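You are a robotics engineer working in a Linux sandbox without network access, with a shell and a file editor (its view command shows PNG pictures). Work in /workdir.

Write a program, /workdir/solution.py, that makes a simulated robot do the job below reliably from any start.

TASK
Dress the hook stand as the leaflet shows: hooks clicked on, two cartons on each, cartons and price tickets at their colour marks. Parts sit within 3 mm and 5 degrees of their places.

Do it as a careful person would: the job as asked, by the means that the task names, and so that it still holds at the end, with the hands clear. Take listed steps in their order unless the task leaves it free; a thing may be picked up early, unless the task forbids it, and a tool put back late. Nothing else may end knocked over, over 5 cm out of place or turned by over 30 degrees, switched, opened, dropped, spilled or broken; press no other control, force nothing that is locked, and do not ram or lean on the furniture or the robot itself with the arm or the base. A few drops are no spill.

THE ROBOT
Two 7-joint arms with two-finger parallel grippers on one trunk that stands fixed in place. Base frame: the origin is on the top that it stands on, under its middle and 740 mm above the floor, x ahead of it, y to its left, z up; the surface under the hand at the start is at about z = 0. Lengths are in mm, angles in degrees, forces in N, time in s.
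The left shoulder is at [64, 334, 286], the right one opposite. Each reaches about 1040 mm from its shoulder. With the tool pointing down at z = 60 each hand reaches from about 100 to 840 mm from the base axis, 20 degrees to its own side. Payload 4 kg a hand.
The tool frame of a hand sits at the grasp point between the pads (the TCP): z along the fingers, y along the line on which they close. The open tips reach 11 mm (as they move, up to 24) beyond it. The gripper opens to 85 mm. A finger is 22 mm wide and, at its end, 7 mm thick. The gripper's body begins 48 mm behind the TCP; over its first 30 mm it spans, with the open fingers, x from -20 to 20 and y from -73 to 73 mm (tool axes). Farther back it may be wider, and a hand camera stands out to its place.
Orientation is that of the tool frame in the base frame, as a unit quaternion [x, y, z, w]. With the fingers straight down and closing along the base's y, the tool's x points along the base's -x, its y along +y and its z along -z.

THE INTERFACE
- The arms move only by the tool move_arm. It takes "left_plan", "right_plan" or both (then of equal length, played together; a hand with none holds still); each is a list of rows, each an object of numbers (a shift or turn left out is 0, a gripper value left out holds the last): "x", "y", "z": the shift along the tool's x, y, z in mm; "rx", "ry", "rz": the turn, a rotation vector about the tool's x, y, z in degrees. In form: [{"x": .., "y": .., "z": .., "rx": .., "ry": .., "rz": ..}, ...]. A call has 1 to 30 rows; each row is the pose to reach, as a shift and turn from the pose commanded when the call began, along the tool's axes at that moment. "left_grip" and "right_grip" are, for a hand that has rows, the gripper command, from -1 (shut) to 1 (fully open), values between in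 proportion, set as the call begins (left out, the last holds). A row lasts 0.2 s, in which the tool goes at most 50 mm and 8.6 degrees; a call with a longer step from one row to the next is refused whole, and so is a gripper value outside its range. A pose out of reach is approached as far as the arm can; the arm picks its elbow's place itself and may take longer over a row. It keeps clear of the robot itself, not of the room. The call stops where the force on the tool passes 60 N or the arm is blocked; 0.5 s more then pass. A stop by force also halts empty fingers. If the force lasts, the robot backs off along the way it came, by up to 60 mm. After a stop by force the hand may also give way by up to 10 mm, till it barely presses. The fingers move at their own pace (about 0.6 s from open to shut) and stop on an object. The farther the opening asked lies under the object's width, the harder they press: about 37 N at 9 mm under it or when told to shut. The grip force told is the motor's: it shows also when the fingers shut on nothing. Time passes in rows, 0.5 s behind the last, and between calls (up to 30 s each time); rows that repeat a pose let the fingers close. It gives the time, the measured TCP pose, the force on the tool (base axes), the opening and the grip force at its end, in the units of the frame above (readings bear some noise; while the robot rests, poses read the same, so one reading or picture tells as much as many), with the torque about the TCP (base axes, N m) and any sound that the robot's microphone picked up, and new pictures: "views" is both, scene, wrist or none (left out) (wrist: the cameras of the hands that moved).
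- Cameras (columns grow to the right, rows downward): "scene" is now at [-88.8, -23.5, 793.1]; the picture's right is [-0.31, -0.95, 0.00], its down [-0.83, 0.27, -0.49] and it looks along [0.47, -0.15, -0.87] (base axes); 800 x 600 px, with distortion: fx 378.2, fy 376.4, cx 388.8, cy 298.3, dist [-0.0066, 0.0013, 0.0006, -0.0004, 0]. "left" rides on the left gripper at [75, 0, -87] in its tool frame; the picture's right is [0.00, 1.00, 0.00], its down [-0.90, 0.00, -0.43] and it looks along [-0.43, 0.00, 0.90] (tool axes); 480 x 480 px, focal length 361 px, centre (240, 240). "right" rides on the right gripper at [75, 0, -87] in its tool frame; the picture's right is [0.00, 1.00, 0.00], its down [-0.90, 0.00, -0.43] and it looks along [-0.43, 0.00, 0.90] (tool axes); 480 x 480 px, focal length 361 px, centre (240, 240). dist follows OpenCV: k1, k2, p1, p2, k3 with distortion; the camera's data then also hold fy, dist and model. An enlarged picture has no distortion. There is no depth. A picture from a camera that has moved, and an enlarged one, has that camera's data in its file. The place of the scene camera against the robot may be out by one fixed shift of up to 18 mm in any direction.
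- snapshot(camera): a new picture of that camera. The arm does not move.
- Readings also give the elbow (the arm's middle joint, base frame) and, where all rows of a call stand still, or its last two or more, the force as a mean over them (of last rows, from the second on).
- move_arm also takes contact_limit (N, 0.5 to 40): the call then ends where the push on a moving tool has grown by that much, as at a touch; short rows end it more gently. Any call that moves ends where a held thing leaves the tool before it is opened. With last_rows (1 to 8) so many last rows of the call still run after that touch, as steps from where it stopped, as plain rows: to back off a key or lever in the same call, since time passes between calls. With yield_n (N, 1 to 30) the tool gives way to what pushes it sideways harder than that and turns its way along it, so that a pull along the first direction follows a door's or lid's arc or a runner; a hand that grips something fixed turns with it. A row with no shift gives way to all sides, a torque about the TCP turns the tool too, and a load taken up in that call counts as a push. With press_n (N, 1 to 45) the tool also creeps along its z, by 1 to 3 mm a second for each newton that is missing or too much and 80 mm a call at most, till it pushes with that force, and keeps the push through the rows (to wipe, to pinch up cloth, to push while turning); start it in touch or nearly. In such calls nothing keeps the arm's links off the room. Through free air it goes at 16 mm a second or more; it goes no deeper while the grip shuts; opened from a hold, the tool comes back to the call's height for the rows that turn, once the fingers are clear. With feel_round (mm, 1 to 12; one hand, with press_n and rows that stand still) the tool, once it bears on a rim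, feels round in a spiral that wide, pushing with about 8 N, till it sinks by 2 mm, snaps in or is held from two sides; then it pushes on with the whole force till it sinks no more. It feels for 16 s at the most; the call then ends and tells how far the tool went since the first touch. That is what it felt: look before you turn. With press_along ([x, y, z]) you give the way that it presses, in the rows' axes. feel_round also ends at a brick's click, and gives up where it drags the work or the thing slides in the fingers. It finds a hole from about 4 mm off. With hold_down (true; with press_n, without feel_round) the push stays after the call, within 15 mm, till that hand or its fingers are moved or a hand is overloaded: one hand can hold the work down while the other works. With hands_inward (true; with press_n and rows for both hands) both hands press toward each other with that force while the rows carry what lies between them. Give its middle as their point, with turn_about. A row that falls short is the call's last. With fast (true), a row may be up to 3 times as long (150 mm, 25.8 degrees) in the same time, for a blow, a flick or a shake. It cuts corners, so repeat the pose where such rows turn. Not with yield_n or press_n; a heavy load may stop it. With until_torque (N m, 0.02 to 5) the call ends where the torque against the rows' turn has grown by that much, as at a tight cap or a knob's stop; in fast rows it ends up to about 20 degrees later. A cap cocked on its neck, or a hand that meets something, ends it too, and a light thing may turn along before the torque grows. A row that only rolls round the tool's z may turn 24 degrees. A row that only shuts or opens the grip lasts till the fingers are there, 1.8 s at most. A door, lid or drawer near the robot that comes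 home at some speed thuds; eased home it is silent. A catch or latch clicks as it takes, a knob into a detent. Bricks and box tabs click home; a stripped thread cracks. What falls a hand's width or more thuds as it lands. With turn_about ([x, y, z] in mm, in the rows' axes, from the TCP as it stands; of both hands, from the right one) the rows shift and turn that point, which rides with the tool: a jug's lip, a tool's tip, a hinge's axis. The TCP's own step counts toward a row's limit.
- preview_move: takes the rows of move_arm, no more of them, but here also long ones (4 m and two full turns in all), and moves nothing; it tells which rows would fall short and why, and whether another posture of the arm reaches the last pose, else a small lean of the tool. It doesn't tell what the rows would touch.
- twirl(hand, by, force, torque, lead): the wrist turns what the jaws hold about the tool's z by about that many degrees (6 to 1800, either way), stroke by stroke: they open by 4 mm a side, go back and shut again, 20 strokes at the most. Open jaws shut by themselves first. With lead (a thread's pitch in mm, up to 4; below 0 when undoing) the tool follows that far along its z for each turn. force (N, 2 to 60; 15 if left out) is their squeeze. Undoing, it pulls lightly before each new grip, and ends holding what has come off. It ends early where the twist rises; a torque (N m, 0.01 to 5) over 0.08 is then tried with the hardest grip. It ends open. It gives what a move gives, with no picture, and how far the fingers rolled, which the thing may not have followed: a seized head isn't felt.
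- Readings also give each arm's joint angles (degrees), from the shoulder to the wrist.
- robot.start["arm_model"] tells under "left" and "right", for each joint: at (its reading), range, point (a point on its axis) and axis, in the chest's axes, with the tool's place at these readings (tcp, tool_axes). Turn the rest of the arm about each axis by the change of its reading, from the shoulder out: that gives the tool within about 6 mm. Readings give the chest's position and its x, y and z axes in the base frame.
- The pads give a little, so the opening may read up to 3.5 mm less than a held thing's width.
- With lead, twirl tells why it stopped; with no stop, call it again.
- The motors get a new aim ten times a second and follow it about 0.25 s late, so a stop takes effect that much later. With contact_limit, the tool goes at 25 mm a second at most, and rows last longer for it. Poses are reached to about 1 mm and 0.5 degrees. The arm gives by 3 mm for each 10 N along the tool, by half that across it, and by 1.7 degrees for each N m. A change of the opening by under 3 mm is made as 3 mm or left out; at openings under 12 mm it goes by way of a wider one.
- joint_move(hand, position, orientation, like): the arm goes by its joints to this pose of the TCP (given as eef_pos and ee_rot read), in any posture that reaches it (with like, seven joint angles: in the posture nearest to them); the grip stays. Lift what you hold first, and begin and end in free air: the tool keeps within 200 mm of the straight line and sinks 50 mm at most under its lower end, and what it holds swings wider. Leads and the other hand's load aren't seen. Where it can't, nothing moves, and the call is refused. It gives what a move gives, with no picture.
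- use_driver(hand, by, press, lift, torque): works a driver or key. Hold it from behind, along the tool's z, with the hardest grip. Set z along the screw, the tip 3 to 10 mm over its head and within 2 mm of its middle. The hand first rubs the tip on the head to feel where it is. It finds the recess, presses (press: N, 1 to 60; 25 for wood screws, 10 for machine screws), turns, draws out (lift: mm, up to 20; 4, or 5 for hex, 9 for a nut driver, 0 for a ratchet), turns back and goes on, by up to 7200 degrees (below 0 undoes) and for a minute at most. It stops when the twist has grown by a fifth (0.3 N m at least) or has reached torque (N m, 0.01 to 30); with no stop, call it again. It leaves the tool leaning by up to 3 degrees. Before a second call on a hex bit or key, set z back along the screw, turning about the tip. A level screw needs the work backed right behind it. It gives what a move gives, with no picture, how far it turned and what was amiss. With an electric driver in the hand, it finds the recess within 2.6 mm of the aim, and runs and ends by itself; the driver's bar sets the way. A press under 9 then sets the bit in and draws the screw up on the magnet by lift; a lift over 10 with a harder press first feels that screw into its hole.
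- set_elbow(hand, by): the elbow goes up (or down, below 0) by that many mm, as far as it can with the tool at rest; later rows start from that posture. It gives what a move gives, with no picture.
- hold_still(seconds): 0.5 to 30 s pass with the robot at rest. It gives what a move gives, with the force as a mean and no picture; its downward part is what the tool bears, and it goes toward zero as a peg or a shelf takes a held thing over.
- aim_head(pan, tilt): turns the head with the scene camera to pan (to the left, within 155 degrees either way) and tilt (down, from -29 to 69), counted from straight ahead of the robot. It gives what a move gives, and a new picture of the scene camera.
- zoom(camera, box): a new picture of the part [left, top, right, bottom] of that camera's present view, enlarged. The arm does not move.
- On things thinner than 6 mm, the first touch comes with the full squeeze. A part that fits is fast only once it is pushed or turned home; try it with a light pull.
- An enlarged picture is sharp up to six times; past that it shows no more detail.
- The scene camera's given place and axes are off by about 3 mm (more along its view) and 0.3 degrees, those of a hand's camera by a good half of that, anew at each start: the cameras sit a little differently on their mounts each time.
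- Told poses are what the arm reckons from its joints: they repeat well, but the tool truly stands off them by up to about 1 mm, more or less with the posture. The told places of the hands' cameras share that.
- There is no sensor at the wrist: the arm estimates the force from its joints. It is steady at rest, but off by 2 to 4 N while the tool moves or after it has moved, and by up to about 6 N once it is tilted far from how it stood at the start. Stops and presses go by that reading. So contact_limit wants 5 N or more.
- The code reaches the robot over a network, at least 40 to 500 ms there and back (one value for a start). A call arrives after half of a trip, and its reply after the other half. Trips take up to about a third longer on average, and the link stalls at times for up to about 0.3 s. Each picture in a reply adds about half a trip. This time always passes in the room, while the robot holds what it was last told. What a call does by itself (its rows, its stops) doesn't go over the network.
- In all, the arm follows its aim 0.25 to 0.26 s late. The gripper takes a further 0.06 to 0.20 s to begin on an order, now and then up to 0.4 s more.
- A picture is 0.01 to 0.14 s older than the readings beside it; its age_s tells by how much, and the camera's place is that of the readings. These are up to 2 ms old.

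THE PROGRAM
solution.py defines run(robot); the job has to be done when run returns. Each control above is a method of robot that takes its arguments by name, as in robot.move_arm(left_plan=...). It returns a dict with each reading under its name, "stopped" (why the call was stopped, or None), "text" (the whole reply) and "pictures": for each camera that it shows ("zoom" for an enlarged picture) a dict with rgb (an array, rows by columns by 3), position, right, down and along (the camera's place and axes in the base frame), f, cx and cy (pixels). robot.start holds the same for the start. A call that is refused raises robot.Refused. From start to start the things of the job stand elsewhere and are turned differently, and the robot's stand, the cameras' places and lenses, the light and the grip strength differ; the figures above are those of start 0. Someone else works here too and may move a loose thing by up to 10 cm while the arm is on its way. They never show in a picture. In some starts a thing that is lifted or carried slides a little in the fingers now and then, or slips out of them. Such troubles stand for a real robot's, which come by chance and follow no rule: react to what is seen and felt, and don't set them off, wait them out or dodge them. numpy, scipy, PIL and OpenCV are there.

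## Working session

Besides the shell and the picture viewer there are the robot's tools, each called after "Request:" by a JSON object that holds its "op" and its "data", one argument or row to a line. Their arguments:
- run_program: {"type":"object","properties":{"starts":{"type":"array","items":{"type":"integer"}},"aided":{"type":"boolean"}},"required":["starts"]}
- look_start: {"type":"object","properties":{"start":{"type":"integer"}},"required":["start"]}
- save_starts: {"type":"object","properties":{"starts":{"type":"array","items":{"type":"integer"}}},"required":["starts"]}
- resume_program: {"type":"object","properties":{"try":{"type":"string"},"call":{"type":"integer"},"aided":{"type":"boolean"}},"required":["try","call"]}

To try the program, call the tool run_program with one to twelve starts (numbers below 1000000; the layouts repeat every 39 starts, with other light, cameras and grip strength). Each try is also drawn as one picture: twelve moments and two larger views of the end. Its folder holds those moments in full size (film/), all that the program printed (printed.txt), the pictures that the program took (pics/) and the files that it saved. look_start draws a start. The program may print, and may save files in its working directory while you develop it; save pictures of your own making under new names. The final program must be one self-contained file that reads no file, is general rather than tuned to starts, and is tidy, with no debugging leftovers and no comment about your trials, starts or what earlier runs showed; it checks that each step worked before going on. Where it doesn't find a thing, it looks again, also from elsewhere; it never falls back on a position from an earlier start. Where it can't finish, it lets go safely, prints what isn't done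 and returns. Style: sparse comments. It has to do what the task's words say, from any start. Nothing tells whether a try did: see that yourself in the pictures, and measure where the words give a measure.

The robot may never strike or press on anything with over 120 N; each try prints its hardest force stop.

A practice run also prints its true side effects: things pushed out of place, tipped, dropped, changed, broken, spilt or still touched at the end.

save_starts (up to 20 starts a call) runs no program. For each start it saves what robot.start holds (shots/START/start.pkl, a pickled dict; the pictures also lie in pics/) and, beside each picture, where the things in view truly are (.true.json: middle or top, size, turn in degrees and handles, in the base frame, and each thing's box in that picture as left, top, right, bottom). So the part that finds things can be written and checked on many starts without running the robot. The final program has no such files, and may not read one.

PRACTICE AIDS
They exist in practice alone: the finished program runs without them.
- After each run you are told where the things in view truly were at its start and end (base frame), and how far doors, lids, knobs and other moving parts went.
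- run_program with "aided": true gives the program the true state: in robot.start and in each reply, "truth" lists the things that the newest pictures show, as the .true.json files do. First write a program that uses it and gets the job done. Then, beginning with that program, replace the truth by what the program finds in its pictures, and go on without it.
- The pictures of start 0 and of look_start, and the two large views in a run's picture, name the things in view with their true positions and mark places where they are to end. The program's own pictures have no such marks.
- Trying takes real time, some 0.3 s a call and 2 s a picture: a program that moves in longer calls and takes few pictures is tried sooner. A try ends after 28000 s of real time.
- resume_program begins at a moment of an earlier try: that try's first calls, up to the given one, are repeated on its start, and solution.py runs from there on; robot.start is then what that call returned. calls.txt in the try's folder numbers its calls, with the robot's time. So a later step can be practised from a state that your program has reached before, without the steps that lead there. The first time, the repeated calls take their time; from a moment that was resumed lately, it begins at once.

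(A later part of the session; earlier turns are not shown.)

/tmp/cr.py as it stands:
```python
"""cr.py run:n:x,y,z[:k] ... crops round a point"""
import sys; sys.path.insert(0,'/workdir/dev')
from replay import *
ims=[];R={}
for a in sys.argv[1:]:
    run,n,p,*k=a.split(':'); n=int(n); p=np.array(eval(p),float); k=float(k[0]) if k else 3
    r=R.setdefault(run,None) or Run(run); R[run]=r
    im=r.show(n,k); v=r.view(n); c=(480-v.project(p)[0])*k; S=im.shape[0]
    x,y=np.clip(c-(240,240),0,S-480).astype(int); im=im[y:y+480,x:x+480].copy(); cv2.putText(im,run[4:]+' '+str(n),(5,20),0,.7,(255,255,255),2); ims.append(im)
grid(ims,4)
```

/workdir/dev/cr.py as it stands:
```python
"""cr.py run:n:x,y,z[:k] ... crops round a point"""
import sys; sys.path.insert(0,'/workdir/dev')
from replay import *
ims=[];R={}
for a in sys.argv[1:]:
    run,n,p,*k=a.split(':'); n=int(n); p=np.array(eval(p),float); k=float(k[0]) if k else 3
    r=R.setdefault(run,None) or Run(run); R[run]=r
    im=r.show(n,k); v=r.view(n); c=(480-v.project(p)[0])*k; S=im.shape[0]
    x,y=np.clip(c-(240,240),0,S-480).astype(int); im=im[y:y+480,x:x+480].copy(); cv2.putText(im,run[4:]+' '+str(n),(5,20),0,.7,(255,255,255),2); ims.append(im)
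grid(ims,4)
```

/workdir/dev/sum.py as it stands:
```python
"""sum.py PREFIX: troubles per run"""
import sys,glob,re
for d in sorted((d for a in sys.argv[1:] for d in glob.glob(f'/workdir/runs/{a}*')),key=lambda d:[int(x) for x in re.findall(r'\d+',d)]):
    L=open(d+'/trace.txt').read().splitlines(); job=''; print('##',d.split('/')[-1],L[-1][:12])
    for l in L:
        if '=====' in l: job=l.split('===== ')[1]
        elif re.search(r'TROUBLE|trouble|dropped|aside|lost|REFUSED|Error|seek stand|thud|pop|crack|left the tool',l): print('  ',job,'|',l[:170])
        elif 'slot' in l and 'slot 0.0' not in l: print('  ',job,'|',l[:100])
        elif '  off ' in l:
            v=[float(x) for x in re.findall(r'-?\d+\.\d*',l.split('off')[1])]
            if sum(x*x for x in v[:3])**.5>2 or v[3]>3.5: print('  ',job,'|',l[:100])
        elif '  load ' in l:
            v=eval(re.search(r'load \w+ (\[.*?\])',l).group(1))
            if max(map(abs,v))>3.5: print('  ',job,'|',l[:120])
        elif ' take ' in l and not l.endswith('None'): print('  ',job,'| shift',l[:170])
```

```bash
cd /workdir; python3 dev/sum.py 017 | cut -c1-190
```

```text
## 017_start6 [253  619.8]
   back blue carton | [ 96  242.1] TROUBLE there is no room for the hand
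   front red carton | [124  310.4]   lost yellow [519.8, 148.5, 8.2, 122.6, 3.0, -0.0] [ 0. 56.  1.]
   front blue carton | shift [146  361.0] take blue [446.1, -821.0, -1.3, 102.5, -0.0, -0.0] worth -5.3 lean [90.0, 32.0, 180.0] 38 2 [340.0, -660.0, 0.0, 0.1, 0.0, 0.0]
   front blue carton | [155  388.8]   lost blue [446.6, -832.0, 7.7, 92.7, -2.2, 0.3] [ 0. 56. -1.]
   front yellow carton | [179  443.7] trouble there is no clear way
   front yellow carton | [180  445.8] trouble there is no clear way
   front yellow carton | [181  447.9] trouble there is no clear way
   red ticket | [210  514.7]   slot -0.4 -0.6 [-1.8 -1.8 -1.3]
   green ticket | [220  538.4]   slot -0.4 -0.2 [-1.8 -1.1 -1.2]
   blue ticket | [236  581.2]   slot -0.4 6.8 [-2.1 -0.9 -1.1]
   blue ticket | [238  583.6]   slot -1.2 -0.3 [-1.9 -1.4 -0.9]
   yellow ticket | [248  605.9]   slot -0.4 -0.6 [-1.6 -0.1 -0.4]
## 017_start9 [301  751.2]
   back blue carton | [100  294.1] trouble there is no clear way
   back blue carton | [101  296.5] trouble there is no clear way
   back blue carton | [102  298.7] trouble there is no clear way
   red ticket | [190  520.6]   slot -0.4 7.3 [-0.5 -0.5  1.9]
   red ticket | [192  523.5]   slot -1.2 7.3 [-0.3 -0.3  1.7]
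   red ticket | [194  526.4]   slot 0.4 8.8 [-0.9 -0.9  1.3]
   red ticket | [196  529.3]   slot -2.0 7.1 [0.3 0.5 2.5]
   red ticket | [198  532.2]   slot 1.2 6.8 [ 0.7 -2.6  1.5]
   red ticket | [199  533.2] trouble the ticket caught on its slot
   red ticket | [205  545.2]   slot -0.4 8.9 [-0.5  0.7  0.6]
   red ticket | [207  548.1]   slot -1.2 8.4 [-0.1 -1.3  0.9]
   red ticket | [209  550.9]   slot 0.4 8.7 [1.1 1.1 1. ]
   red ticket | [211  553.7]   slot -2.0 8.3 [-1. -1.  0.]
   red ticket | [213  556.7]   slot 1.2 8.6 [-0.5 -1.9  1.7]
   red ticket | [214  557.7] trouble the ticket caught on its slot
   red ticket | [220  569.8]   slot -0.4 7.3 [ 0.1 -1.3  2.3]
   red ticket | [222  572.7]   slot -1.2 7.1 [-0.2  0.4  0.9]
   red ticket | [224  575.8]   slot 0.4 7.0 [-0.4 -1.3  0.7]
   red ticket | [226  578.7]   slot -2.0 6.8 [ 0.6 -0.5  0.7]
   red ticket | [228  581.5]   slot 1.2 8.7 [ 0.3 -2.   1.9]
   red ticket | [229  582.5] trouble the ticket caught on its slot
   green ticket | shift [238  599.6] take green [193.4, -40.8, 7.2, 154.7, 0.0, 0.1] worth 2.0 lean [0.0, 0.0, 180.0] 72 2 [300.0, 60.0, 0.0, 0.1, 0.0, 0.0]
   green ticket | [258  650.6]   slot -0.4 7.6 [-2.5  0.1  1.9]
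   green ticket | [260  653.4]   slot -1.2 -0.8 [-1.5 -1.7  0.3]
   blue ticket | [272  684.0]   slot -0.4 6.7 [ 0.7 -0.6  1.1]
   blue ticket | [274  686.8]   slot -1.2 -0.6 [-1.3  0.7  1.1]
   yellow ticket | [284  711.3]   slot -0.4 -0.6 [-0.9  0.1  0.7]
   red ticket | [294  736.1]   slot -0.4 7.2 [-1.9  0.   2.3]
   red ticket | [296  738.9]   slot -1.2 -1.0 [-0.3  0.9  0.6]
## 017_start10 [276  824.1]
   hook at the red mark | [ 18   82.8] trouble the hook caught on the rail
   front red carton | shift [120  340.3] take red [77.4, 104.3, -0.2, 93.2, -0.1, -0.0] worth 2.0 lean [90.0, -4.0, 180.0] 44 2 [-220.0, -20.0, 0.0, 25.0, 0.0, 0.0]
   front red carton | [126  358.4] TROUBLE there is no clear way
   front red carton | [127  361.9] aside there is no clear way
   front red carton | [128  364.5] aside there is no clear way
   red ticket | shift [182  519.0] take red [-13.8, -156.0, 8.8, 20.0, 12.7, -0.0] worth -6.3 lean [90.0, 12.0, 180.0] 25 2 [-220.0, -20.0, 0.0, 50.0, 0.0, 0.0]
   red ticket | [183  526.5] TROUBLE the part is not as it seemed
   green ticket | shift [184  528.8] take green [51.6, -112.0, 8.0, 20.9, 5.4, 1.7] worth 0.2 lean [-90.0, -8.0, 180.0] 25 2 [180.0, 100.0, 0.0, 25.0, 0.0, 0.0]
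   green ticket | [185  534.8] TROUBLE there is no room for the hand
   blue ticket | [195  561.6]   slot -0.4 -0.2 [-3.   1.3  1.5]
   yellow ticket | [207  618.7] TROUBLE the arm falls short
   red ticket | [224  680.6]   slot -0.4 -0.0 [-1.8  1.4  1.5]
   green ticket | [233  706.5]   load False [-3.3, 0.6, 3.2, 2.3, 6.6, 0.4] [ 0.91 74.    0.71] 1
   green ticket | [238  723.0]   slot -0.4 -0.2 [-2.6  1.2  1.4]
   yellow ticket | [248  752.5] trouble there is no clear way
   yellow ticket | [249  755.5] trouble there is no clear way
   yellow ticket | [250  758.3] trouble there is no clear way
   yellow ticket | [253  770.0]   load False [-0.9, 0.1, -3.9, 1.3, 0.5, -0.1] [ 1.   78.    0.93] 1
   yellow ticket | [265  797.2] trouble the part has slid
   yellow ticket | [268  804.2]   load False [0.0, -0.2, -3.9, 0.5, -0.2, -0.4] [ 0.98 62.    0.93] 1
   yellow ticket | [270  809.4]   slot -0.4 -0.1 [-2.3  0.5  1.4]
## 017_start11 [296  769.0]
   hook at the yellow mark | shift [ 57  148.7] take metal [35.2, -467.3, 0.6, 33.1, 5.2, -0.0] worth 2.0 lean [-90.0, 32.0, 180.0] 36.3 2 [109.2, -740.0, 0.6, -0.1, 5.0, 0.0]
   front red carton | [140  329.9]   ! stopped in row 16 (right hand): the held thing left the tool; the commanded pose is now the measured one ['heard: thud']
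   front red carton | [140  329.9] trouble stopped in row 16 (right hand): the held thing left the tool; the commanded pose is now the measured one
   front red carton | [141  331.4] dropped [ 313. -330.    0.]
   front red carton | [176  404.2] TROUBLE there is no way to take the part
   red ticket | [192  442.5] TROUBLE there is no way to take the part
   green ticket | [202  465.3]   slot -0.4 -0.9 [-0.7 -1.4  1. ]
   blue ticket | [210  484.6]   load False [-0.0, 0.1, -3.7, 0.5, 0.6, -0.1] [ 0.89 63.    0.88] 1
   blue ticket | [212  488.6]   slot -0.4 -0.4 [-1.  -2.6 -0.6]
   yellow ticket | [222  510.4]   slot -0.4 -1.0 [-3.4 -1.   1.7]
   red ticket | [238  566.0] TROUBLE there is no way to take the part
   red ticket | [252  617.1] TROUBLE there is no way to take the part
   red ticket | [269  681.9] TROUBLE there is no way to take the part
   red ticket | [279  712.6] TROUBLE there is no way to take the part
   red ticket | [296  769.0] TROUBLE there is no way to take the part
## 017_start12 [232  592.5]
   hook at the blue mark | shift [ 37  110.4] take metal [41.4, -629.7, 0.6, 3.8, 5.0, -0.2] worth 2.0 lean [-90.0, 4.0, 180.0] 36.3 2 [-10.8, -700.1, 0.6, 0.1, 5.0, 0.0]
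   hook at the yellow mark | shift [ 63  170.4] take metal [126.9, -548.3, 0.0, 13.2, 5.4, 0.2] worth 2.0 lean [-90.0, 20.0, 180.0] 36.3 2 [-10.8, -700.1, 0.6, 0.1, 5.0, -0.0]
   hook at the yellow mark | [ 80  213.7]   load False [-1.7, 0.0, -1.3, -0.1, 3.8, 0.1] [  1.  139.    0.8] 1
   back red carton | [ 95  246.3]   load False [-0.6, 0.0, -5.2, 0.1, 0.6, -0.0] [  0.99 122.     0.9 ] 1
   front yellow carton | [176  454.3]   load False [-1.5, -0.2, -4.9, 0.0, 1.3, 0.0] [  0.96 120.     0.99] 1
   red ticket | [195  502.8]   slot -0.4 -0.6 [1.6 0.1 2.3]
   green ticket | [205  527.5]   slot -0.4 -0.6 [ 1.3 -0.5  3.5]
   blue ticket | [217  557.5]   slot -0.4 -0.3 [-0.4 -0.5  5. ]
   yellow ticket | [227  580.8]   slot -0.4 -0.0 [0.6 0.7 1.6]
## 017_start13 [120  334.5]
   hook at the yellow mark | [ 75  206.4]   ! stopped in row 3 (right hand): the held thing left the tool; the commanded pose is now the measured one []
   hook at the yellow mark | [ 75  206.4] trouble stopped in row 3 (right hand): the held thing left the tool; the commanded pose is now the measured one
   hook at the yellow mark | [ 78  209.5] dropped [ 306. -122.    0.]
   hook at the yellow mark | shift [ 79  211.3] take metal [303.1, -121.4, 151.5, 0.2, -1.0, -0.2] worth 2.0 lean [90.0, 0.0, 180.0] 36.3 2 [72.1, 127.0, 0.6, 25.1, 5.0, 0.0]
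   hook at the yellow mark | [ 84  221.5] TROUBLE the part can't be made out in the hand
   hook at the yellow mark | [ 85  223.7]   !  ['heard: thud']
   hook at the yellow mark | [ 85  223.7] dropped [ 303. -123.    0.]
   hook at the yellow mark | shift [ 88  241.1] take metal [301.5, -166.7, 42.0, -170.1, 21.1, 179.3] worth -15.5 lean [180.0, -60.0, -0.0] 52 4 [-35.5, 168.6, 28.9, 155.1, 13.0, 180.0]
   hook at the yellow mark | [ 96  260.8]   load False [-2.4, 0.3, -0.8, 0.1, 13.7, -0.1] [ 0.9  31.    0.82] 78
   hook at the yellow mark | [ 97  263.1]   ! stopped in row 6 (right hand): the held thing left the tool; the commanded pose is now the measured one ['heard: thud']
   hook at the yellow mark | [ 97  263.1] TROUBLE stopped in row 6 (right hand): the held thing left the tool; the commanded pose is now the measured one
   hook at the yellow mark | [ 98  264.8] dropped [250.  -4.   0.]
   hook at the yellow mark | shift [103  291.4] take blue [203.6, 26.8, 7.5, 12.3, -0.3, -0.3] worth 2.0 lean [0.0, 0.0, 180.0] 72 2 [100.0, 140.0, 0.0, 0.1, 0.0, 0.0]
   hook at the yellow mark | [109  306.8]   load False [4.8, 0.3, -2.1, -0.3, -10.5, -0.4] [ 0.98 80.    0.86] 1
   hook at the yellow mark | [111  310.3]   ! stopped in row 5 (right hand): the held thing left the tool; the commanded pose is now the measured one ['heard: thud']
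   hook at the yellow mark | [111  310.3] TROUBLE stopped in row 5 (right hand): the held thing left the tool; the commanded pose is now the measured one
   hook at the yellow mark | [113  313.5] dropped [104. 139.   0.]
   hook at the yellow mark | shift [113  313.5] take metal [176.3, -23.1, 27.3, -77.7, 11.5, -179.3] worth -12.8 lean [180.0, -16.0, -0.0] 52 2 [127.2, 127.4, 28.0, 155.1, 0.0, 180.0]
   hook at the yellow mark | [115  318.6]   lost red [238.1, 33.5, 6.8, -173.1, 0.8, -0.5] [ 0.21 71.    0.48]
   hook at the yellow mark | [116  324.1] TROUBLE the hand met something
   hook at the yellow mark | shift [118  327.7] take metal [177.0, -23.8, 27.3, -77.9, 11.9, -179.3] worth -12.6 lean [180.0, -16.0, -0.0] 52 2 [127.2, 127.4, 28.0, 155.1, 0.0, 180.0]
   hook at the yellow mark | [120  334.5] TROUBLE the hand met something
## 017_start14 [226  555.6]
   front green carton | [138  350.2]   load False [-0.7, -0.1, -5.5, 0.0, 0.8, -0.1] [  0.96 112.     0.72] 1
   front yellow carton | shift [154  384.2] take yellow [458.3, 273.6, 0.3, 148.2, 1.1, -0.0] worth 2.0 lean [-90.0, -8.0, 180.0] 44 2 [340.0, 100.0, 0.0, -0.1, 0.0, 0.0]
   red ticket | [185  458.8]   load False [-1.5, 0.7, -3.8, 0.3, -0.1, -0.2] [ 0.97 79.    0.81] 1
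   red ticket | [188  466.8]   slot -0.4 -0.4 [-0.7  1.6  0.9]
   green ticket | [198  491.1]   slot -0.4 7.4 [-4.4 -0.4  0.4]
   green ticket | [200  493.6]   slot -1.2 -0.2 [-1.7  1.8  0.4]
   blue ticket | [210  517.6]   slot -0.4 -0.4 [-0.5  0.7  2.3]
   yellow ticket | [221  541.5]   slot -0.4 -0.8 [-1.8  1.3  1.7]
## 017_start15 [222  643.3]
   red ticket | [187  551.4]   slot -0.4 0.4 [-3.4 -0.9  1.6]
   green ticket | [197  577.8]   slot -0.4 -0.2 [-1.8  0.   3. ]
   blue ticket | [207  604.5]   slot -0.4 -0.5 [-2.8 -0.2  2.4]
   yellow ticket | [217  629.7]   slot -0.4 0.1 [-4.5 -1.2  2.3]
   yellow ticket | [222  643.3]   off [-0.4  1.  -1.7] 2.6
```

```bash
cd /workdir && sed -n '/===== hook at the yellow/,$p' runs/017_start13/trace.txt | cut -c1-200 | head -90; python3 dev/replay.py 017_start13 73 74 77 79 80 84 87 88 89 96 100 114
```

```text
[ 67  188.3] ===== hook at the yellow mark
[ 67  188.3] take metal [422.4, -532.4, 1.7, 5.3, 5.2, 0.1] worth 20.5 lean [0.0, 2.5, 180.0] 52 2 None
[ 68  191.2] travel 1 [428.6, -532.0, 138.4, 5.2, 7.6, 179.9] [1.6 0.2] [-23.  31.   4. 100.   2.  56.  30.] sag 4
[ 68  191.2]   part [421.7, -531.8, 1.5, 4.6, 4.9, 0.3] [  0.86 132.     0.69] 1.1
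[ 70  197.5]   gap 30.1 39.9 [0.8 0.1]
[ 72  200.3]   load False [-0.3, 0.1, -1.4, 0.0, -0.1, -0.2] [  0.99 140.     0.86] 1
[ 73  203.6] travel 1 [304.7, -121.3, 245.2, 0.1, 2.7, -179.8] [1.6 0. ] [ 25.   8. -15. 110.   0.  64. -40.] sag 19
[ 73  203.6]   load False [0.1, -0.1, -0.1, 0.1, -0.5, -0.3] [  1.   139.     0.78] 1
[ 73  203.6] stand [303.6, -251.0, 0.6, 0.0, 0.0, -0.0] [  0.9  319.     0.97] 0 25.0
[ 73  203.6]   found 176 blue [203.6, 26.8, 7.5, 12.3, -0.3, -0.3] [ 0.88 56.    0.67]
[ 74  204.9]   load False [-0.0, -0.0, -0.0, -0.0, 0.1, -0.2] [  0.99 139.     0.78] 1
[ 74  204.9] stand [304.0, -250.6, 0.4, 0.1, -0.1, -0.0] [  0.9  320.     0.97] 0 26.0
[ 74  204.9]   line up [0.1, -0.7, -0.1, 0.2, -0.0, -0.3] 0.8
[ 75  206.4]   ! stopped in row 3 (right hand): the held thing left the tool; the commanded pose is now the measured one []
[ 75  206.4] trouble stopped in row 3 (right hand): the held thing left the tool; the commanded pose is now the measured one
[ 78  209.5] dropped [ 306. -122.    0.]
[ 79  211.3] travel 1 [417.7, -122.8, 333.6, -0.1, 9.7, 179.8] [1.4 0.3] [ 20.  21. -11.  76.  -1.  91. -30.] sag 25
[ 79  211.3] stand [304.0, -250.5, 0.1, 0.1, 0.0, -0.0] [  0.89 746.     0.96] 0 46.0
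[ 79  211.3]   examine hook at the yellow mark [-0.7, 0.1, 0.4, 0.2, -1.0, -0.2] [  0.94 144.     0.8 ] 1
[ 79  211.3] ===== hook at the yellow mark
[ 79  211.3] take metal [303.1, -121.4, 151.5, 0.2, -1.0, -0.2] worth 2.0 lean [90.0, 0.0, 180.0] 36.3 2 [72.1, 127.0, 0.6, 25.1, 5.0, 0.0]
[ 80  215.3] travel 1 [301.6, -119.8, 244.4, 90.6, 0.2, 178.8] [1.7 0.4] [ 17.   7. -27. 112.   5.  61.  44.] sag 26
[ 80  215.3]   part [303.6, -122.1, 152.0, -0.1, -0.1, 0.5] [  0.96 167.     0.78] 1.6
[ 82  219.2]   gap 14.8 39.9 [1.4 0.4]
[ 84  221.5]   load False [0.9, 1.7, -2.1, -0.4, -0.1, 0.0] [  0.26 135.     0.04] 78
[ 84  221.5] TROUBLE the part can't be made out in the hand
[ 85  223.7]   !  ['heard: thud']
[ 85  223.7] dropped [ 303. -123.    0.]
[ 86  226.9] travel 1 [418.2, -122.2, 333.3, 0.0, 9.4, -179.8] [1.  0.2] [ 20.  21. -11.  77.  -1.  91. -30.] sag 24
[ 86  226.9] stand [303.9, -250.8, -0.1, 0.1, 0.0, -0.0] [  0.87 737.     0.96] 0 46.0
[ 86  226.9]   examine hook at the yellow mark [-1.7, 1.1, 1.3, 0.2, 2.3, 0.4] [  0.08 144.     0.09] 7
[ 86  226.9] ===== hook at the yellow mark
[ 87  231.5] travel 1 [315.9, -89.1, 409.3, 127.0, -15.3, -179.8] [1.7 0.3] [  2.   7. -32.  83. -11.  92.  93.] sag 30
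[ 87  231.5] hunt [ 340. -120.   20.] 15
[ 88  241.1] travel 1 [488.3, -138.3, 371.1, -6.0, 4.4, 179.9] [1.4 0. ] [ 19.  25.  -6.  63.   0.  96. -31.] sag 17
[ 88  241.1]   found 284 metal [301.5, -166.7, 42.0, -170.1, 21.1, 179.3] [  0.73 281.     0.55]
[ 88  241.1] hunt [ 320. -120.   20.] 16
[ 88  241.1] take metal [301.5, -166.7, 42.0, -170.1, 21.1, 179.3] worth -15.5 lean [180.0, -60.0, -0.0] 52 4 [-35.5, 168.6, 28.9, 155.1, 13.0, 180.0]
[ 89  244.3] travel 1 [401.4, -148.7, 203.5, 11.0, 38.8, -178.6] [1.3 0.4] [ 15.  45. -12.  72.  -3. 101. -16.] sag 38
[ 89  244.3]   part [301.4, -166.0, 40.8, -167.2, 22.0, -178.1] [ 0.93 59.    0.77] 4.3
[ 94  256.8]   gap 30.4 39.9 [0.4 0.4]
[ 96  260.8]   load False [-2.4, 0.3, -0.8, 0.1, 13.7, -0.1] [ 0.9  31.    0.82] 78
[ 97  263.1]   ! stopped in row 6 (right hand): the held thing left the tool; the commanded pose is now the measured one ['heard: thud']
[ 97  263.1] TROUBLE stopped in row 6 (right hand): the held thing left the tool; the commanded pose is now the measured one
[ 98  264.8] dropped [250.  -4.   0.]
[ 99  267.0] travel 1 [417.5, -122.3, 333.6, 0.2, 9.6, 179.9] [0.8 0.1] [ 22.  21.  -7.  77.  -2.  91. -29.] sag 18
[ 99  267.0] stand [303.9, -250.7, -0.1, 0.1, -0.0, -0.0] [  0.87 743.     0.96] 0 46.0
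[ 99  267.0]   examine hook at the yellow mark [-1.8, 1.0, 1.5, 0.2, 2.5, 0.7] [  0.09 144.     0.09] 7
[ 99  267.0] ===== hook at the yellow mark
[100  271.5] travel 1 [315.7, -88.8, 408.6, 127.0, -15.5, 180.0] [1.9 0. ] [  6.   7. -28.  84. -12.  92.  94.] sag 24
[100  271.5]   glimpsed 284 metal [172.7, -21.4, 6.9, -76.8, 8.9, -13.4] [  0.91 148.     0.53]
[100  271.5] hunt [ 340. -120.   20.] 15
[101  279.4] travel 1 [129.9, 84.5, 311.0, 112.3, 4.5, -180.0] [1.7 0.2] [ 58.  22. -36.  82.  14.  84.  18.] sag 72
[102  280.8] hunt [180. -40.  20.] 15
[103  291.4] travel 1 [413.5, -215.5, 410.0, -23.0, -15.9, -179.9] [2.2 0.3] [ 36.  -0.   8.  90.  12.  80. -52.] sag 5
[103  291.4]   found 284 metal [177.6, -24.1, 27.3, -78.1, 11.6, -179.3] [  0.76 443.     0.51]
[103  291.4] hunt [ 380. -200.   20.] 16
[103  291.4] take blue [203.6, 26.8, 7.5, 12.3, -0.3, -0.3] worth 2.0 lean [0.0, 0.0, 180.0] 72 2 [100.0, 140.0, 0.0, 0.1, 0.0, 0.0]
[104  297.5] travel 1 [201.9, 27.8, 131.7, 12.2, -0.3, 179.6] [1.7 0. ] [ 62.  24.  -9. 112.   6.  44. -62.] sag 27
[104  297.5]   part [198.4, 26.4, 8.7, 11.9, -1.2, -0.4] [ 1.   58.    0.77] 6.2
[107  304.1]   gap 50.0 39.7 [1.  0.4]
[109  306.8]   load False [4.8, 0.3, -2.1, -0.3, -10.5, -0.4] [ 0.98 80.    0.86] 1
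[110  308.7] travel 1 [104.3, 138.9, 178.3, 0.3, 10.4, -179.4] [0.7 0.1] [ 70.  31. -12.  92.  -5.  59. -77.] sag 34
[110  308.7]   load True [-0.0, -0.0, -0.0, 0.0, 0.0, -0.0] [ 1.   80.    0.85] 1
[111  310.3]   ! stopped in row 5 (right hand): the held thing left the tool; the commanded pose is now the measured one ['heard: thud']
[111  310.3] TROUBLE stopped in row 5 (right hand): the held thing left the tool; the commanded pose is now the measured one
[113  313.5] dropped [104. 139.   0.]
[113  313.5] ===== hook at the yellow mark
[113  313.5] take metal [176.3, -23.1, 27.3, -77.7, 11.5, -179.3] worth -12.8 lean [180.0, -16.0, -0.0] 52 2 [127.2, 127.4, 28.0, 155.1, 0.0, 180.0]
[114  317.2] travel 1 [173.4, -18.2, 136.2, 102.1, 4.7, 179.2] [1.9 0.2] [ 49.  24. -31. 118.  20.  47.  10.] sag 73
[115  318.6]   lost red [238.1, 33.5, 6.8, -173.1, 0.8, -0.5] [ 0.21 71.    0.48]
[115  318.6]   part [177.0, -23.8, 27.3, -77.9, 11.9, -179.3] [  0.81 145.     0.62] 1.0
[116  324.1]   ! stopped in row 4 (right hand): the force on the tool changed by as much as was asked; the commanded pose now lies on the row's line, as far along as t []
[116  324.1] TROUBLE the hand met something
[118  327.7] ===== hook at the yellow mark
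[118  327.7] take metal [177.0, -23.8, 27.3, -77.9, 11.9, -179.3] worth -12.6 lean [180.0, -16.0, -0.0] 52 2 [127.2, 127.4, 28.0, 155.1, 0.0, 180.0]
[119  328.8] travel 1 [173.6, -18.6, 136.3, 102.0, 4.4, 179.6] [2.3 0.4] [ 57.  21. -19. 118.  13.  46.  18.] sag 45
[119  328.8]   part [176.9, -23.6, 27.4, -77.9, 12.1, -179.4] [  0.74 145.     0.6 ] 0.5
[120  334.5]   ! stopped in row 4 (right hand): the force on the tool changed by as much as was asked; the commanded pose now lies on the row's line, as far along as t []
[120  334.5] TROUBLE the hand met something
```

View /tmp/m.png

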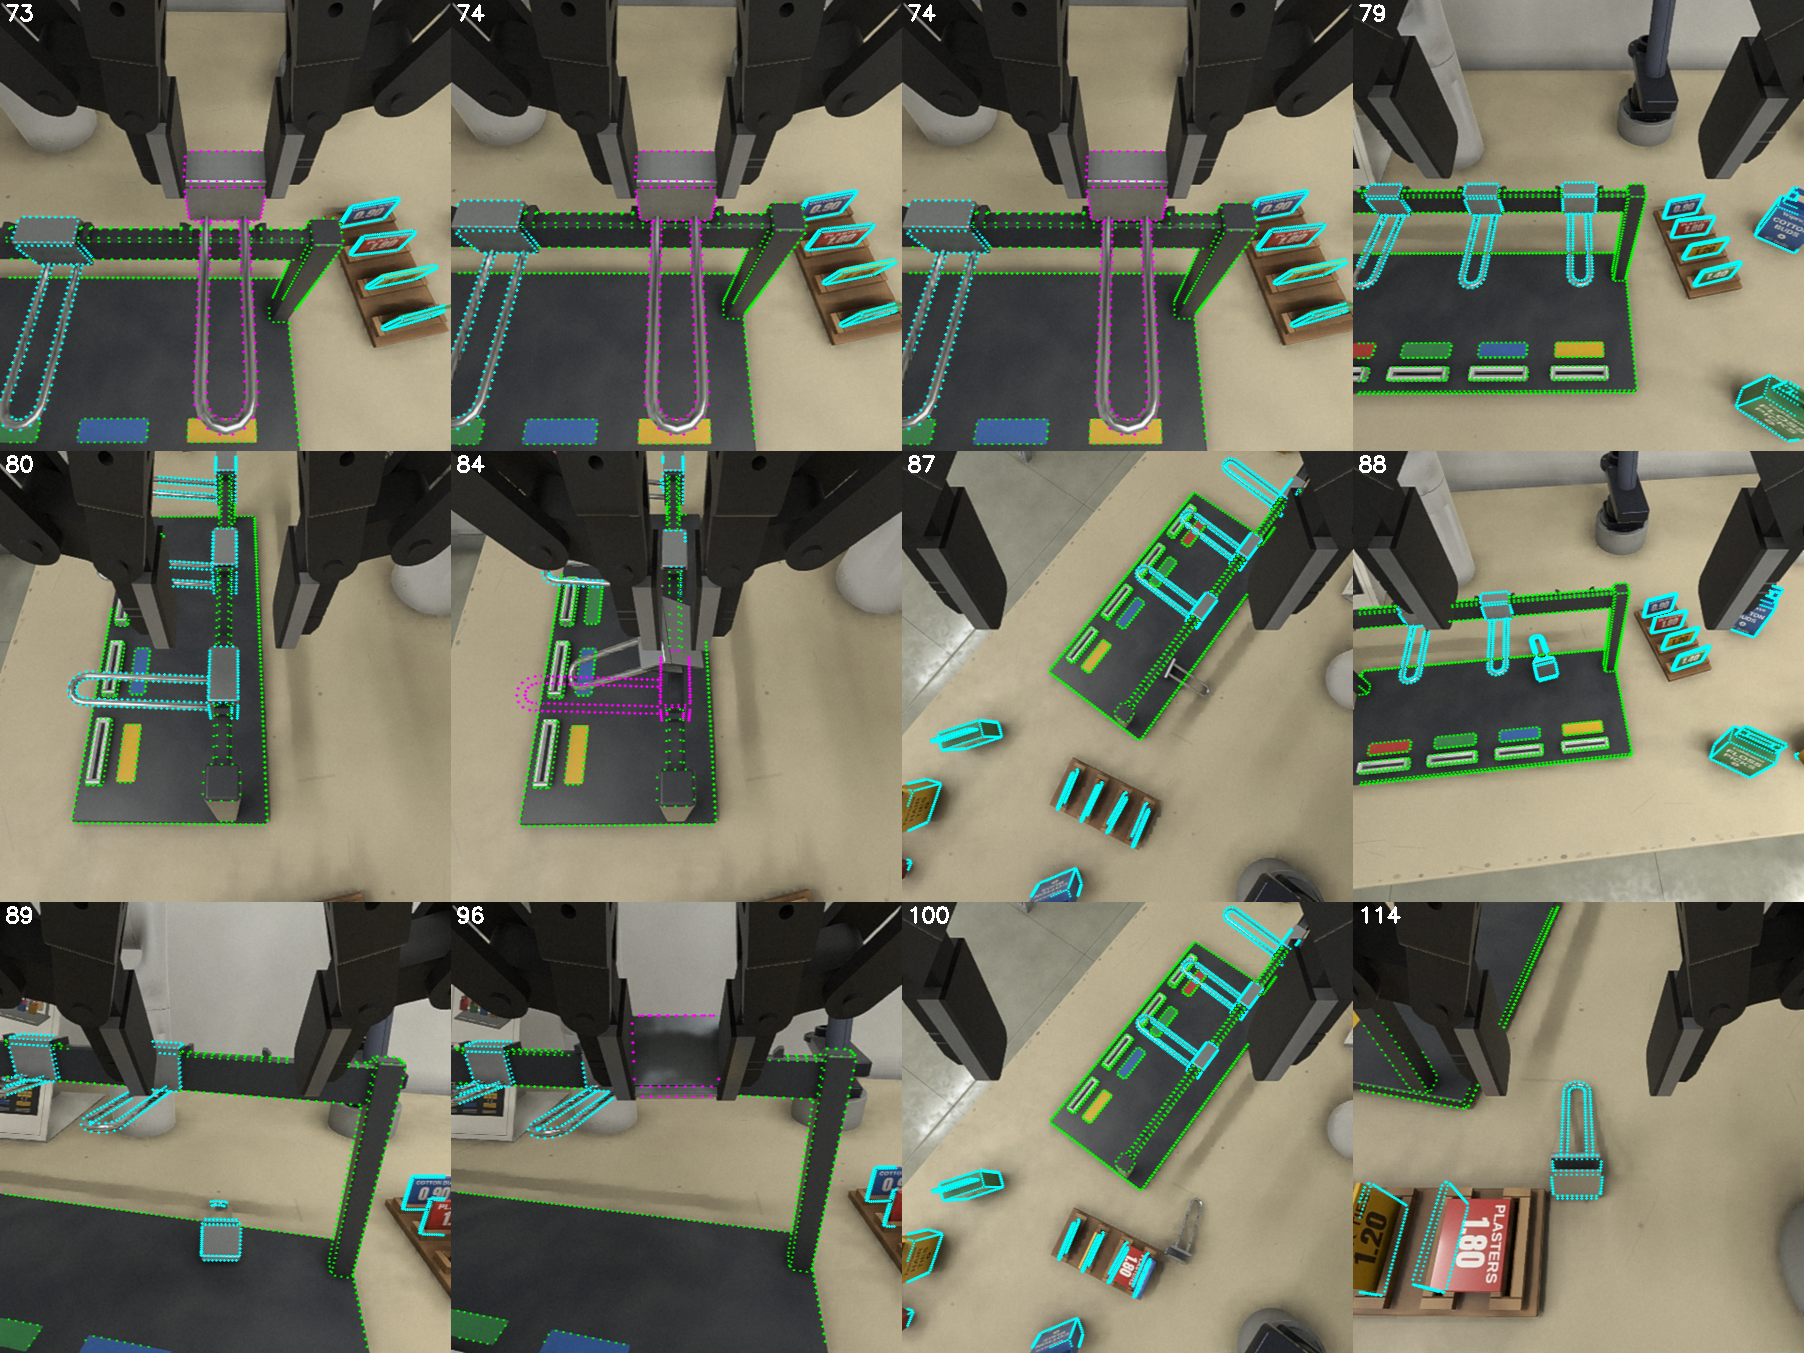

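```bash
cd /workdir && grep -n "found 176" runs/017_start*/trace.txt | awk -F'runs/017_' '{print $2}' | cut -c1-140 | grep -n "" | head -70 | awk '{ $1=$1; print }' | grep -v "xxxx" | cut -d: -f2- | grep "start6\|start10\|start11"; sed -n '/===== red ticket/,/===== green ticket/p' runs/017_start9/trace.txt | grep -v "stand \|  ! " | cut -c1-170 | head -30
```

```text
start10/trace.txt:5:[ 4 22.9] found 176 red [-13.8, -156.0, 8.8, 20.0, 12.7, -0.0] [ 0.62 90. 0.73]
start10/trace.txt:6:[ 4 22.9] found 176 green [49.8, -115.7, 10.8, 27.8, 15.6, -1.3] [ 0.8 59. 0.84]
start10/trace.txt:9:[ 5 30.9] found 176 yellow [22.8, -126.4, 7.9, 20.5, 0.1, -0.3] [ 0.83 60. 0.94]
start10/trace.txt:63:[ 36 120.6] found 176 blue [-44.5, -151.5, 7.8, 21.0, 0.1, -0.2] [ 0.96 56. 0.79]
start10/trace.txt:316:[216 654.0] found 176 red [-10.2, -139.1, 7.5, 20.7, -0.6, -0.3] [ 0.75 100. 0.87]
start11/trace.txt:6:[ 4 20.5] found 176 green [183.8, 99.2, 8.1, -6.4, 0.7, -0.0] [ 0.79 76. 0.78]
start11/trace.txt:11:[ 5 26.1] found 176 blue [78.6, 120.7, 8.0, 169.1, -0.0, -0.0] [ 0.9 50. 0.98]
start11/trace.txt:13:[ 5 26.1] found 176 yellow [149.5, 106.7, 7.2, 169.4, 0.1, 0.1] [ 0.98 62. 1. ]
start11/trace.txt:27:[ 12 62.8] found 176 red [-22.7, -480.3, 8.1, 55.3, 0.2, 0.2] [ 0.75 56. 0.37]
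start6/trace.txt:15:[ 7 41.0] found 176 red [138.9, -14.3, 8.0, 10.0, 0.0, 0.0] [ 0.74 50. 1. ]
start6/trace.txt:20:[ 8 46.1] found 176 green [211.2, -2.4, 6.4, 9.3, -0.8, -0.1] [ 1. 61. 0.87]
start6/trace.txt:21:[ 8 46.1] found 176 yellow [519.8, 148.5, 8.2, 122.6, 3.0, -0.0] [ 0.98 41. 1. ]
start6/trace.txt:26:[ 12 61.3] found 176 blue [446.6, -832.0, 7.7, 92.7, -2.2, 0.3] [ 0.64 86. 0.98]
start6/trace.txt:342:[226 557.8] found 176 blue [103.1, -20.2, 6.4, 10.3, 0.0, -0.1] [ 0.99 80. 0.68]
start6/trace.txt:343:[226 557.8] found 176 yellow [174.2, -7.8, 5.8, 10.3, 0.1, 0.2] [ 0.88 80. 1. ]
[182  498.4] ===== red ticket
[182  498.4] take red [129.7, -8.5, 7.8, -25.8, 0.1, 0.2] worth 24.0 lean [0.0, 30.0, 180.0] 72 2 None
[183  502.3] travel 1 [135.0, -11.6, 132.0, -26.2, 30.2, 180.0] [1.4 0.4] [ 38.  25. -14. 125. -36.  43. -48.] sag 38
[183  502.3]   part [129.0, -8.5, 7.1, 154.6, -0.2, -0.0] [ 0.98 56.    0.67] 1.1
[185  508.7]   gap 50.8 31.7 [2.1 0.5]
[187  511.9]   load False [-2.4, -0.2, 0.5, -2.5, -0.3, -1.6] [ 1.  80.   0.8] 1
[188  515.7] travel 1 [431.2, -377.8, 242.0, 3.5, 30.3, -178.2] [0.6 0.1] [-2. 35.  6. 78.  1. 97. 11.] sag 7
[188  515.7]   load True [0.1, -0.0, -0.0, 0.0, -0.1, -0.3] [ 1.   65.    0.79] 1
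[189  518.3]   line up [0.4, 0.5, 0.3, -0.1, -0.3, 0.0] 0.7
[190  520.6]   slot -0.4 7.3 [-0.5 -0.5  1.9]
[192  523.5]   slot -1.2 7.3 [-0.3 -0.3  1.7]
[194  526.4]   slot 0.4 8.8 [-0.9 -0.9  1.3]
[196  529.3]   slot -2.0 7.1 [0.3 0.5 2.5]
[198  532.2]   slot 1.2 6.8 [ 0.7 -2.6  1.5]
[199  533.2] trouble the ticket caught on its slot
[203  540.4] travel 1 [431.0, -377.3, 241.9, 3.7, 30.3, -178.0] [1.  0.1] [-2. 35.  6. 78.  0. 97. 11.] sag 10
[203  540.4]   load True [0.1, 0.0, 0.0, 0.1, -0.1, -0.1] [ 0.98 63.    0.79] 1
[204  543.1]   line up [0.1, 0.4, 0.1, 0.1, -0.4, 0.0] 0.4
[205  545.2]   slot -0.4 8.9 [-0.5  0.7  0.6]
[207  548.1]   slot -1.2 8.4 [-0.1 -1.3  0.9]
[209  550.9]   slot 0.4 8.7 [1.1 1.1 1. ]
[211  553.7]   slot -2.0 8.3 [-1. -1.  0.]
[213  556.7]   slot 1.2 8.6 [-0.5 -1.9  1.7]
[214  557.7] trouble the ticket caught on its slot
[218  565.0] travel 1 [431.1, -378.9, 242.1, 3.8, 30.7, -178.0] [0.6 0.4] [-2. 35.  6. 78.  1. 98. 11.] sag 7
[218  565.0]   load False [0.1, 0.4, 0.6, 2.4, 0.4, -0.0] [ 1.   62.    0.81] 1
[219  567.6]   line up [0.2, 0.8, -0.2, -0.2, -0.4, -0.0] 0.9
[220  569.8]   slot -0.4 7.3 [ 0.1 -1.3  2.3]
[222  572.7]   slot -1.2 7.1 [-0.2  0.4  0.9]
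[224  575.8]   slot 0.4 7.0 [-0.4 -1.3  0.7]
```

```bash
cd /workdir && python3 dev/cr.py 017_start6:94:446,-825,40 017_start6:95:446,-825,40 017_start9:183:131,-10,30 017_start9:187:131,-10,120 017_start9:189:423,-379,40 017_start9:204:423,-379,40  017_start9:293:423,-379,40 017_start9:283:423,-121,40; grep -n "\[ 9[0-6] " runs/017_start6/trace.txt | cut -c1-170
```

```text
123:[ 90  227.1] travel 1 [409.0, -291.9, 266.7, 0.1, 19.0, 179.9] [3.  0.2] [12. 22. 11. 90. -4. 88. -0.] sag 15
124:[ 90  227.1]   load True [0.1, 0.0, -0.0, 0.0, -0.0, -0.0] [  0.95 120.     0.76] 1
125:[ 90  227.1] stand [305.6, -251.2, 0.1, 0.1, -0.0, -0.0] [  0.94 611.     1.  ] 0 55.0
126:[ 91  229.1] stand [305.8, -251.0, -0.1, 0.1, -0.0, -0.0] [  0.98 399.     1.  ] 0 42.0
127:[ 91  229.1]   line up [0.2, -0.3, -0.0, 0.1, 0.0, 0.3] 0.8
128:[ 92  233.2] stand [305.5, -250.3, -0.0, 0.1, 0.0, -0.0] [ 0.94 69.    1.  ] 0 19.0
129:[ 92  233.2]   line up [0.1, 0.6, 0.9, 0.1, 0.1, -0.2] 1.4
130:[ 95  238.1] stand [305.7, -250.9, 0.0, 0.1, -0.0, -0.1] [  0.92 193.     1.  ] 0 15.0
131:[ 95  238.1]   examine back green carton [0.1, -0.7, -0.2, -0.6, -0.9, 0.2] [  0.92 134.     0.71] 1
132:[ 95  238.1]   off [-0.6 -0.8 -0.2] 1.1
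133:[ 95  238.1] ===== back blue carton
134:[ 95  238.1] take blue [446.4, -820.0, -0.2, 100.4, -0.1, 0.3] worth 24.0 lean [0.0, 20.0, 180.0] 76 2 None
135:[ 96  242.1] travel 1 [447.7, -817.2, 133.3, 100.5, 20.1, -179.7] [2.5 0. ] [-48.  41.  -4.  84.  22.  40. 132.] sag 16
136:[ 96  242.1]   part [446.1, -821.0, -1.3, 102.5, -0.0, -0.0] [  1.   135.     0.92] 2.5
137:[ 96  242.1] TROUBLE there is no room for the hand
```

View /tmp/m.png

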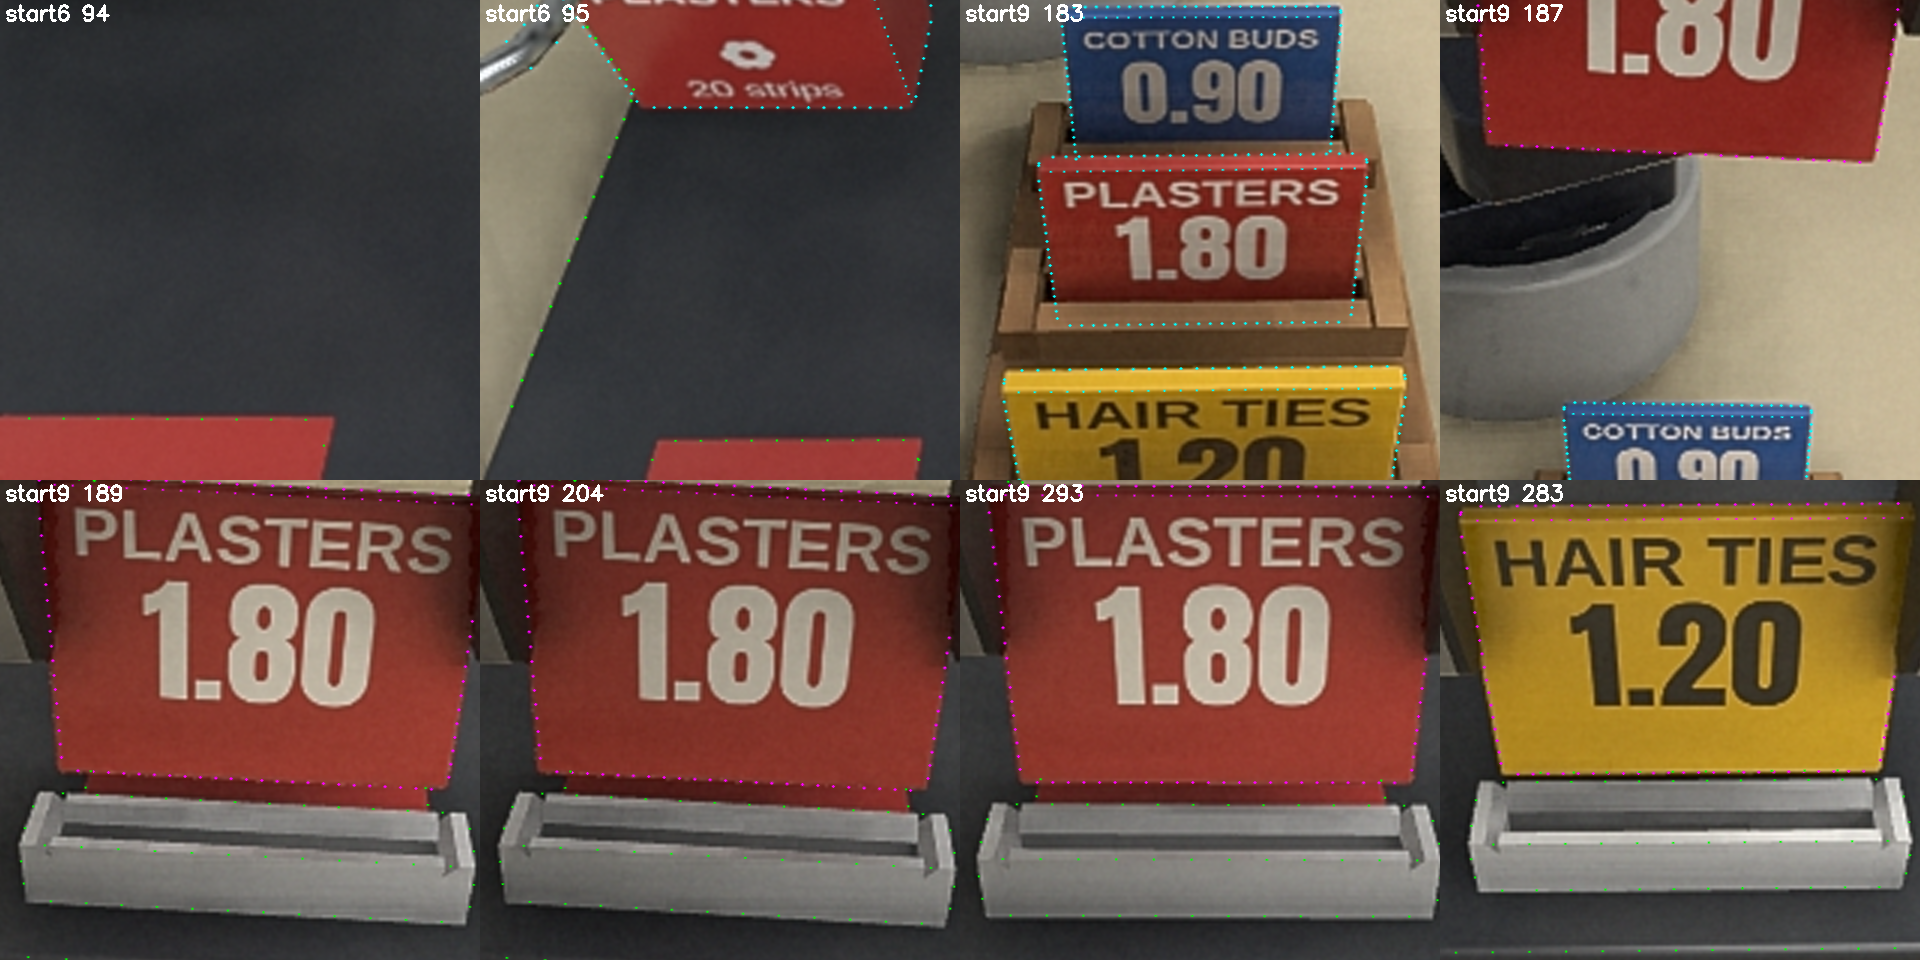

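```bash
cd /workdir && for a in "6 17[5-9]\|18[0-4]" "9  9[6-9]\|10[0-4]" "10 12[0-9]\|13[0-2]" "10 20[3-8]" "10 24[4-9]\|25[0-3]" "10  1[5-9]"; do s=${a%% *}; p=${a#* }; echo "# $s"; grep "^\[\($p\) " runs/017_start$s/trace.txt | grep -v "stand \|gap" | cut -c1-170; done
```

```text
# 6
[175  435.7] travel 1 [501.0, 157.3, 131.1, 123.3, 20.2, 179.8] [2.5 0. ] [54. 65. -9. 33. 26. 91. 63.] sag 21
[175  435.7]   part [502.9, 155.0, -0.9, 122.6, 0.1, 0.0] [  1. 135.   1.] 2.3
[179  443.7]   load False [-0.3, -0.3, -1.1, -0.1, -0.4, -0.1] [  0.98 118.     0.97] 1
[179  443.7] trouble there is no clear way
[180  445.8] trouble there is no clear way
[181  447.9] trouble there is no clear way
[183  453.9] travel 1 [345.3, 60.4, 201.5, 0.1, 20.7, -179.7] [0.8 0.4] [ 45.  39.   1.  74. -15.  82. -40.] sag 4
[183  453.9]   load True [0.0, 0.1, -0.0, -0.0, -0.0, 0.1] [  0.92 117.     0.97] 1
# 9
[ 96  285.1] travel 1 [418.5, -759.8, 130.3, -35.3, 20.1, 179.8] [1.4 0.1] [-37.  60.  31.  47. -19.  96.  24.] sag 61
[ 96  285.1]   part [415.8, -756.6, -0.9, 144.8, -0.1, 0.0] [  1.   135.     0.92] 0.9
[100  294.1]   load False [-0.5, 0.4, -0.3, -0.1, 0.4, -0.3] [  0.98 120.     0.92] 1
[100  294.1] trouble there is no clear way
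[101  296.5] trouble there is no clear way
[102  298.7] trouble there is no clear way
[104  302.9] travel 1 [462.9, -579.2, 200.8, 0.4, 19.4, -179.8] [2.  0.2] [-12.  42.  27.  72.  -7.  86.  38.] sag 63
[104  302.9]   load True [-0.0, -0.0, -0.0, 0.0, -0.0, -0.0] [  0.97 120.     0.92] 1
# 10
[120  340.3] travel 1 [377.8, -123.9, 279.6, 24.8, 24.7, 180.0] [1.6 0.3] [29. 29. -2. 78. -2. 98. -7.] sag 10
[120  340.3]   examine back red carton [-0.9, 0.3, 0.2, -0.1, -0.8, -0.2] [  0.87 270.     0.9 ] 1
[120  340.3]   off [-1.5  0.4  0.2] 0.8
[120  340.3]   examine back green carton [-0.8, -0.7, 0.1, -0.6, -0.6, 0.1] [  0.86 395.     0.87] 1
[120  340.3]   off [-1.3 -0.8  0.1] 0.9
[120  340.3]   examine back blue carton [1.6, -0.3, 0.5, 0.3, -0.9, -0.1] [  0.87 400.     0.9 ] 1
[120  340.3]   off [ 0.9 -0.2  0.5] 0.9
[120  340.3]   examine back yellow carton [-0.3, -0.0, -0.0, 0.4, -0.3, -0.0] [  0.93 268.     0.92] 1
[120  340.3]   off [-0.6 -0.  -0. ] 0.5
[120  340.3] ===== front red carton
[120  340.3] take red [77.4, 104.3, -0.2, 93.2, -0.1, -0.0] worth 2.0 lean [90.0, -4.0, 180.0] 44 2 [-220.0, -20.0, 0.0, 25.0, 0.0, 0.0]
[121  347.1] travel 1 [76.9, 104.9, 138.2, -176.6, -4.0, 179.9] [1.6 0.1] [ 58.  35. -40. 102.  23.  52.  76.] sag 115
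[122  349.2]   part [78.1, 104.6, -0.9, 93.5, -0.1, -0.2] [ 1. 59.  1.] 1.1
[126  358.4]   load False [-1.0, -0.9, -1.4, 0.6, 0.5, -0.2] [ 0.74 88.    0.87] 78
[126  358.4] TROUBLE there is no clear way
[127  361.9] aside there is no clear way
[128  364.5] aside there is no clear way
[130  369.1] travel 1 [179.8, 182.5, 220.1, -176.7, -4.0, 179.8] [2.5 0. ] [ 64.  36. -20.  75.   8.  72. 101.] sag 53
[131  376.9]   ! stopped in row 5 (right hand): the force on the tool changed by as much as was asked; the commanded pose now lies on the row's line, as far along as t []
# 10
[203  597.9] travel 1 [14.7, -129.9, 131.2, -158.8, 37.5, -179.5] [2.2 0.4] [  15.  -42. -107.  138.   -5.   38.   82.] sag 231
[207  618.7] travel 1 [16.4, -126.9, 131.0, -159.4, 37.4, -179.3] [3.3 0.4] [  13.  -41. -108.  138.   -4.   38.   80.] sag 225
[207  618.7] TROUBLE the arm falls short
[208  620.9] ===== red ticket
# 10
[244  742.0]   part [22.7, -126.6, 5.2, 20.5, 0.2, -0.1] [ 0.98 56.    0.98] 0.6
[248  752.5]   load False [-2.4, 0.7, 2.1, -0.0, 2.2, -0.3] [ 0.91 74.    0.73] 1
[248  752.5] trouble there is no clear way
[249  755.5] trouble there is no clear way
[250  758.3] trouble there is no clear way
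[252  767.8] travel 1 [188.9, 59.9, 171.6, 0.6, 35.5, -179.6] [0.9 0.3] [ 73.  40.  35.  93. -43.  87. -23.] sag 95
[253  770.0]   load False [-0.9, 0.1, -3.9, 1.3, 0.5, -0.1] [ 1.   78.    0.93] 1
# 10
[ 15   75.6]   load False [3.1, 0.4, 1.2, -0.0, -0.7, 0.1] [  1.   134.     0.78] 1
[ 16   78.5] travel 1 [158.4, -428.2, 242.2, -0.2, 20.6, 179.9] [1.5 0.2] [-40.  -4. -13. 128.   8.  75.  24.] sag 4
[ 16   78.5]   load False [0.0, 0.1, 0.0, -0.0, 0.0, -0.0] [  0.98 135.     0.77] 1
[ 17   80.2]   load False [0.1, 0.1, -0.0, -0.0, -0.3, -0.1] [  0.98 136.     0.79] 1
[ 17   80.2]   line up [0.7, 0.3, 0.1, 0.2, -0.3, -0.1] 1.0
[ 18   82.8]   ! stopped in row 3 (right hand): the force on the tool changed by as much as was asked; the commanded pose now lies on the row's line, as far along as t []
[ 18   82.8] trouble the hook caught on the rail
```

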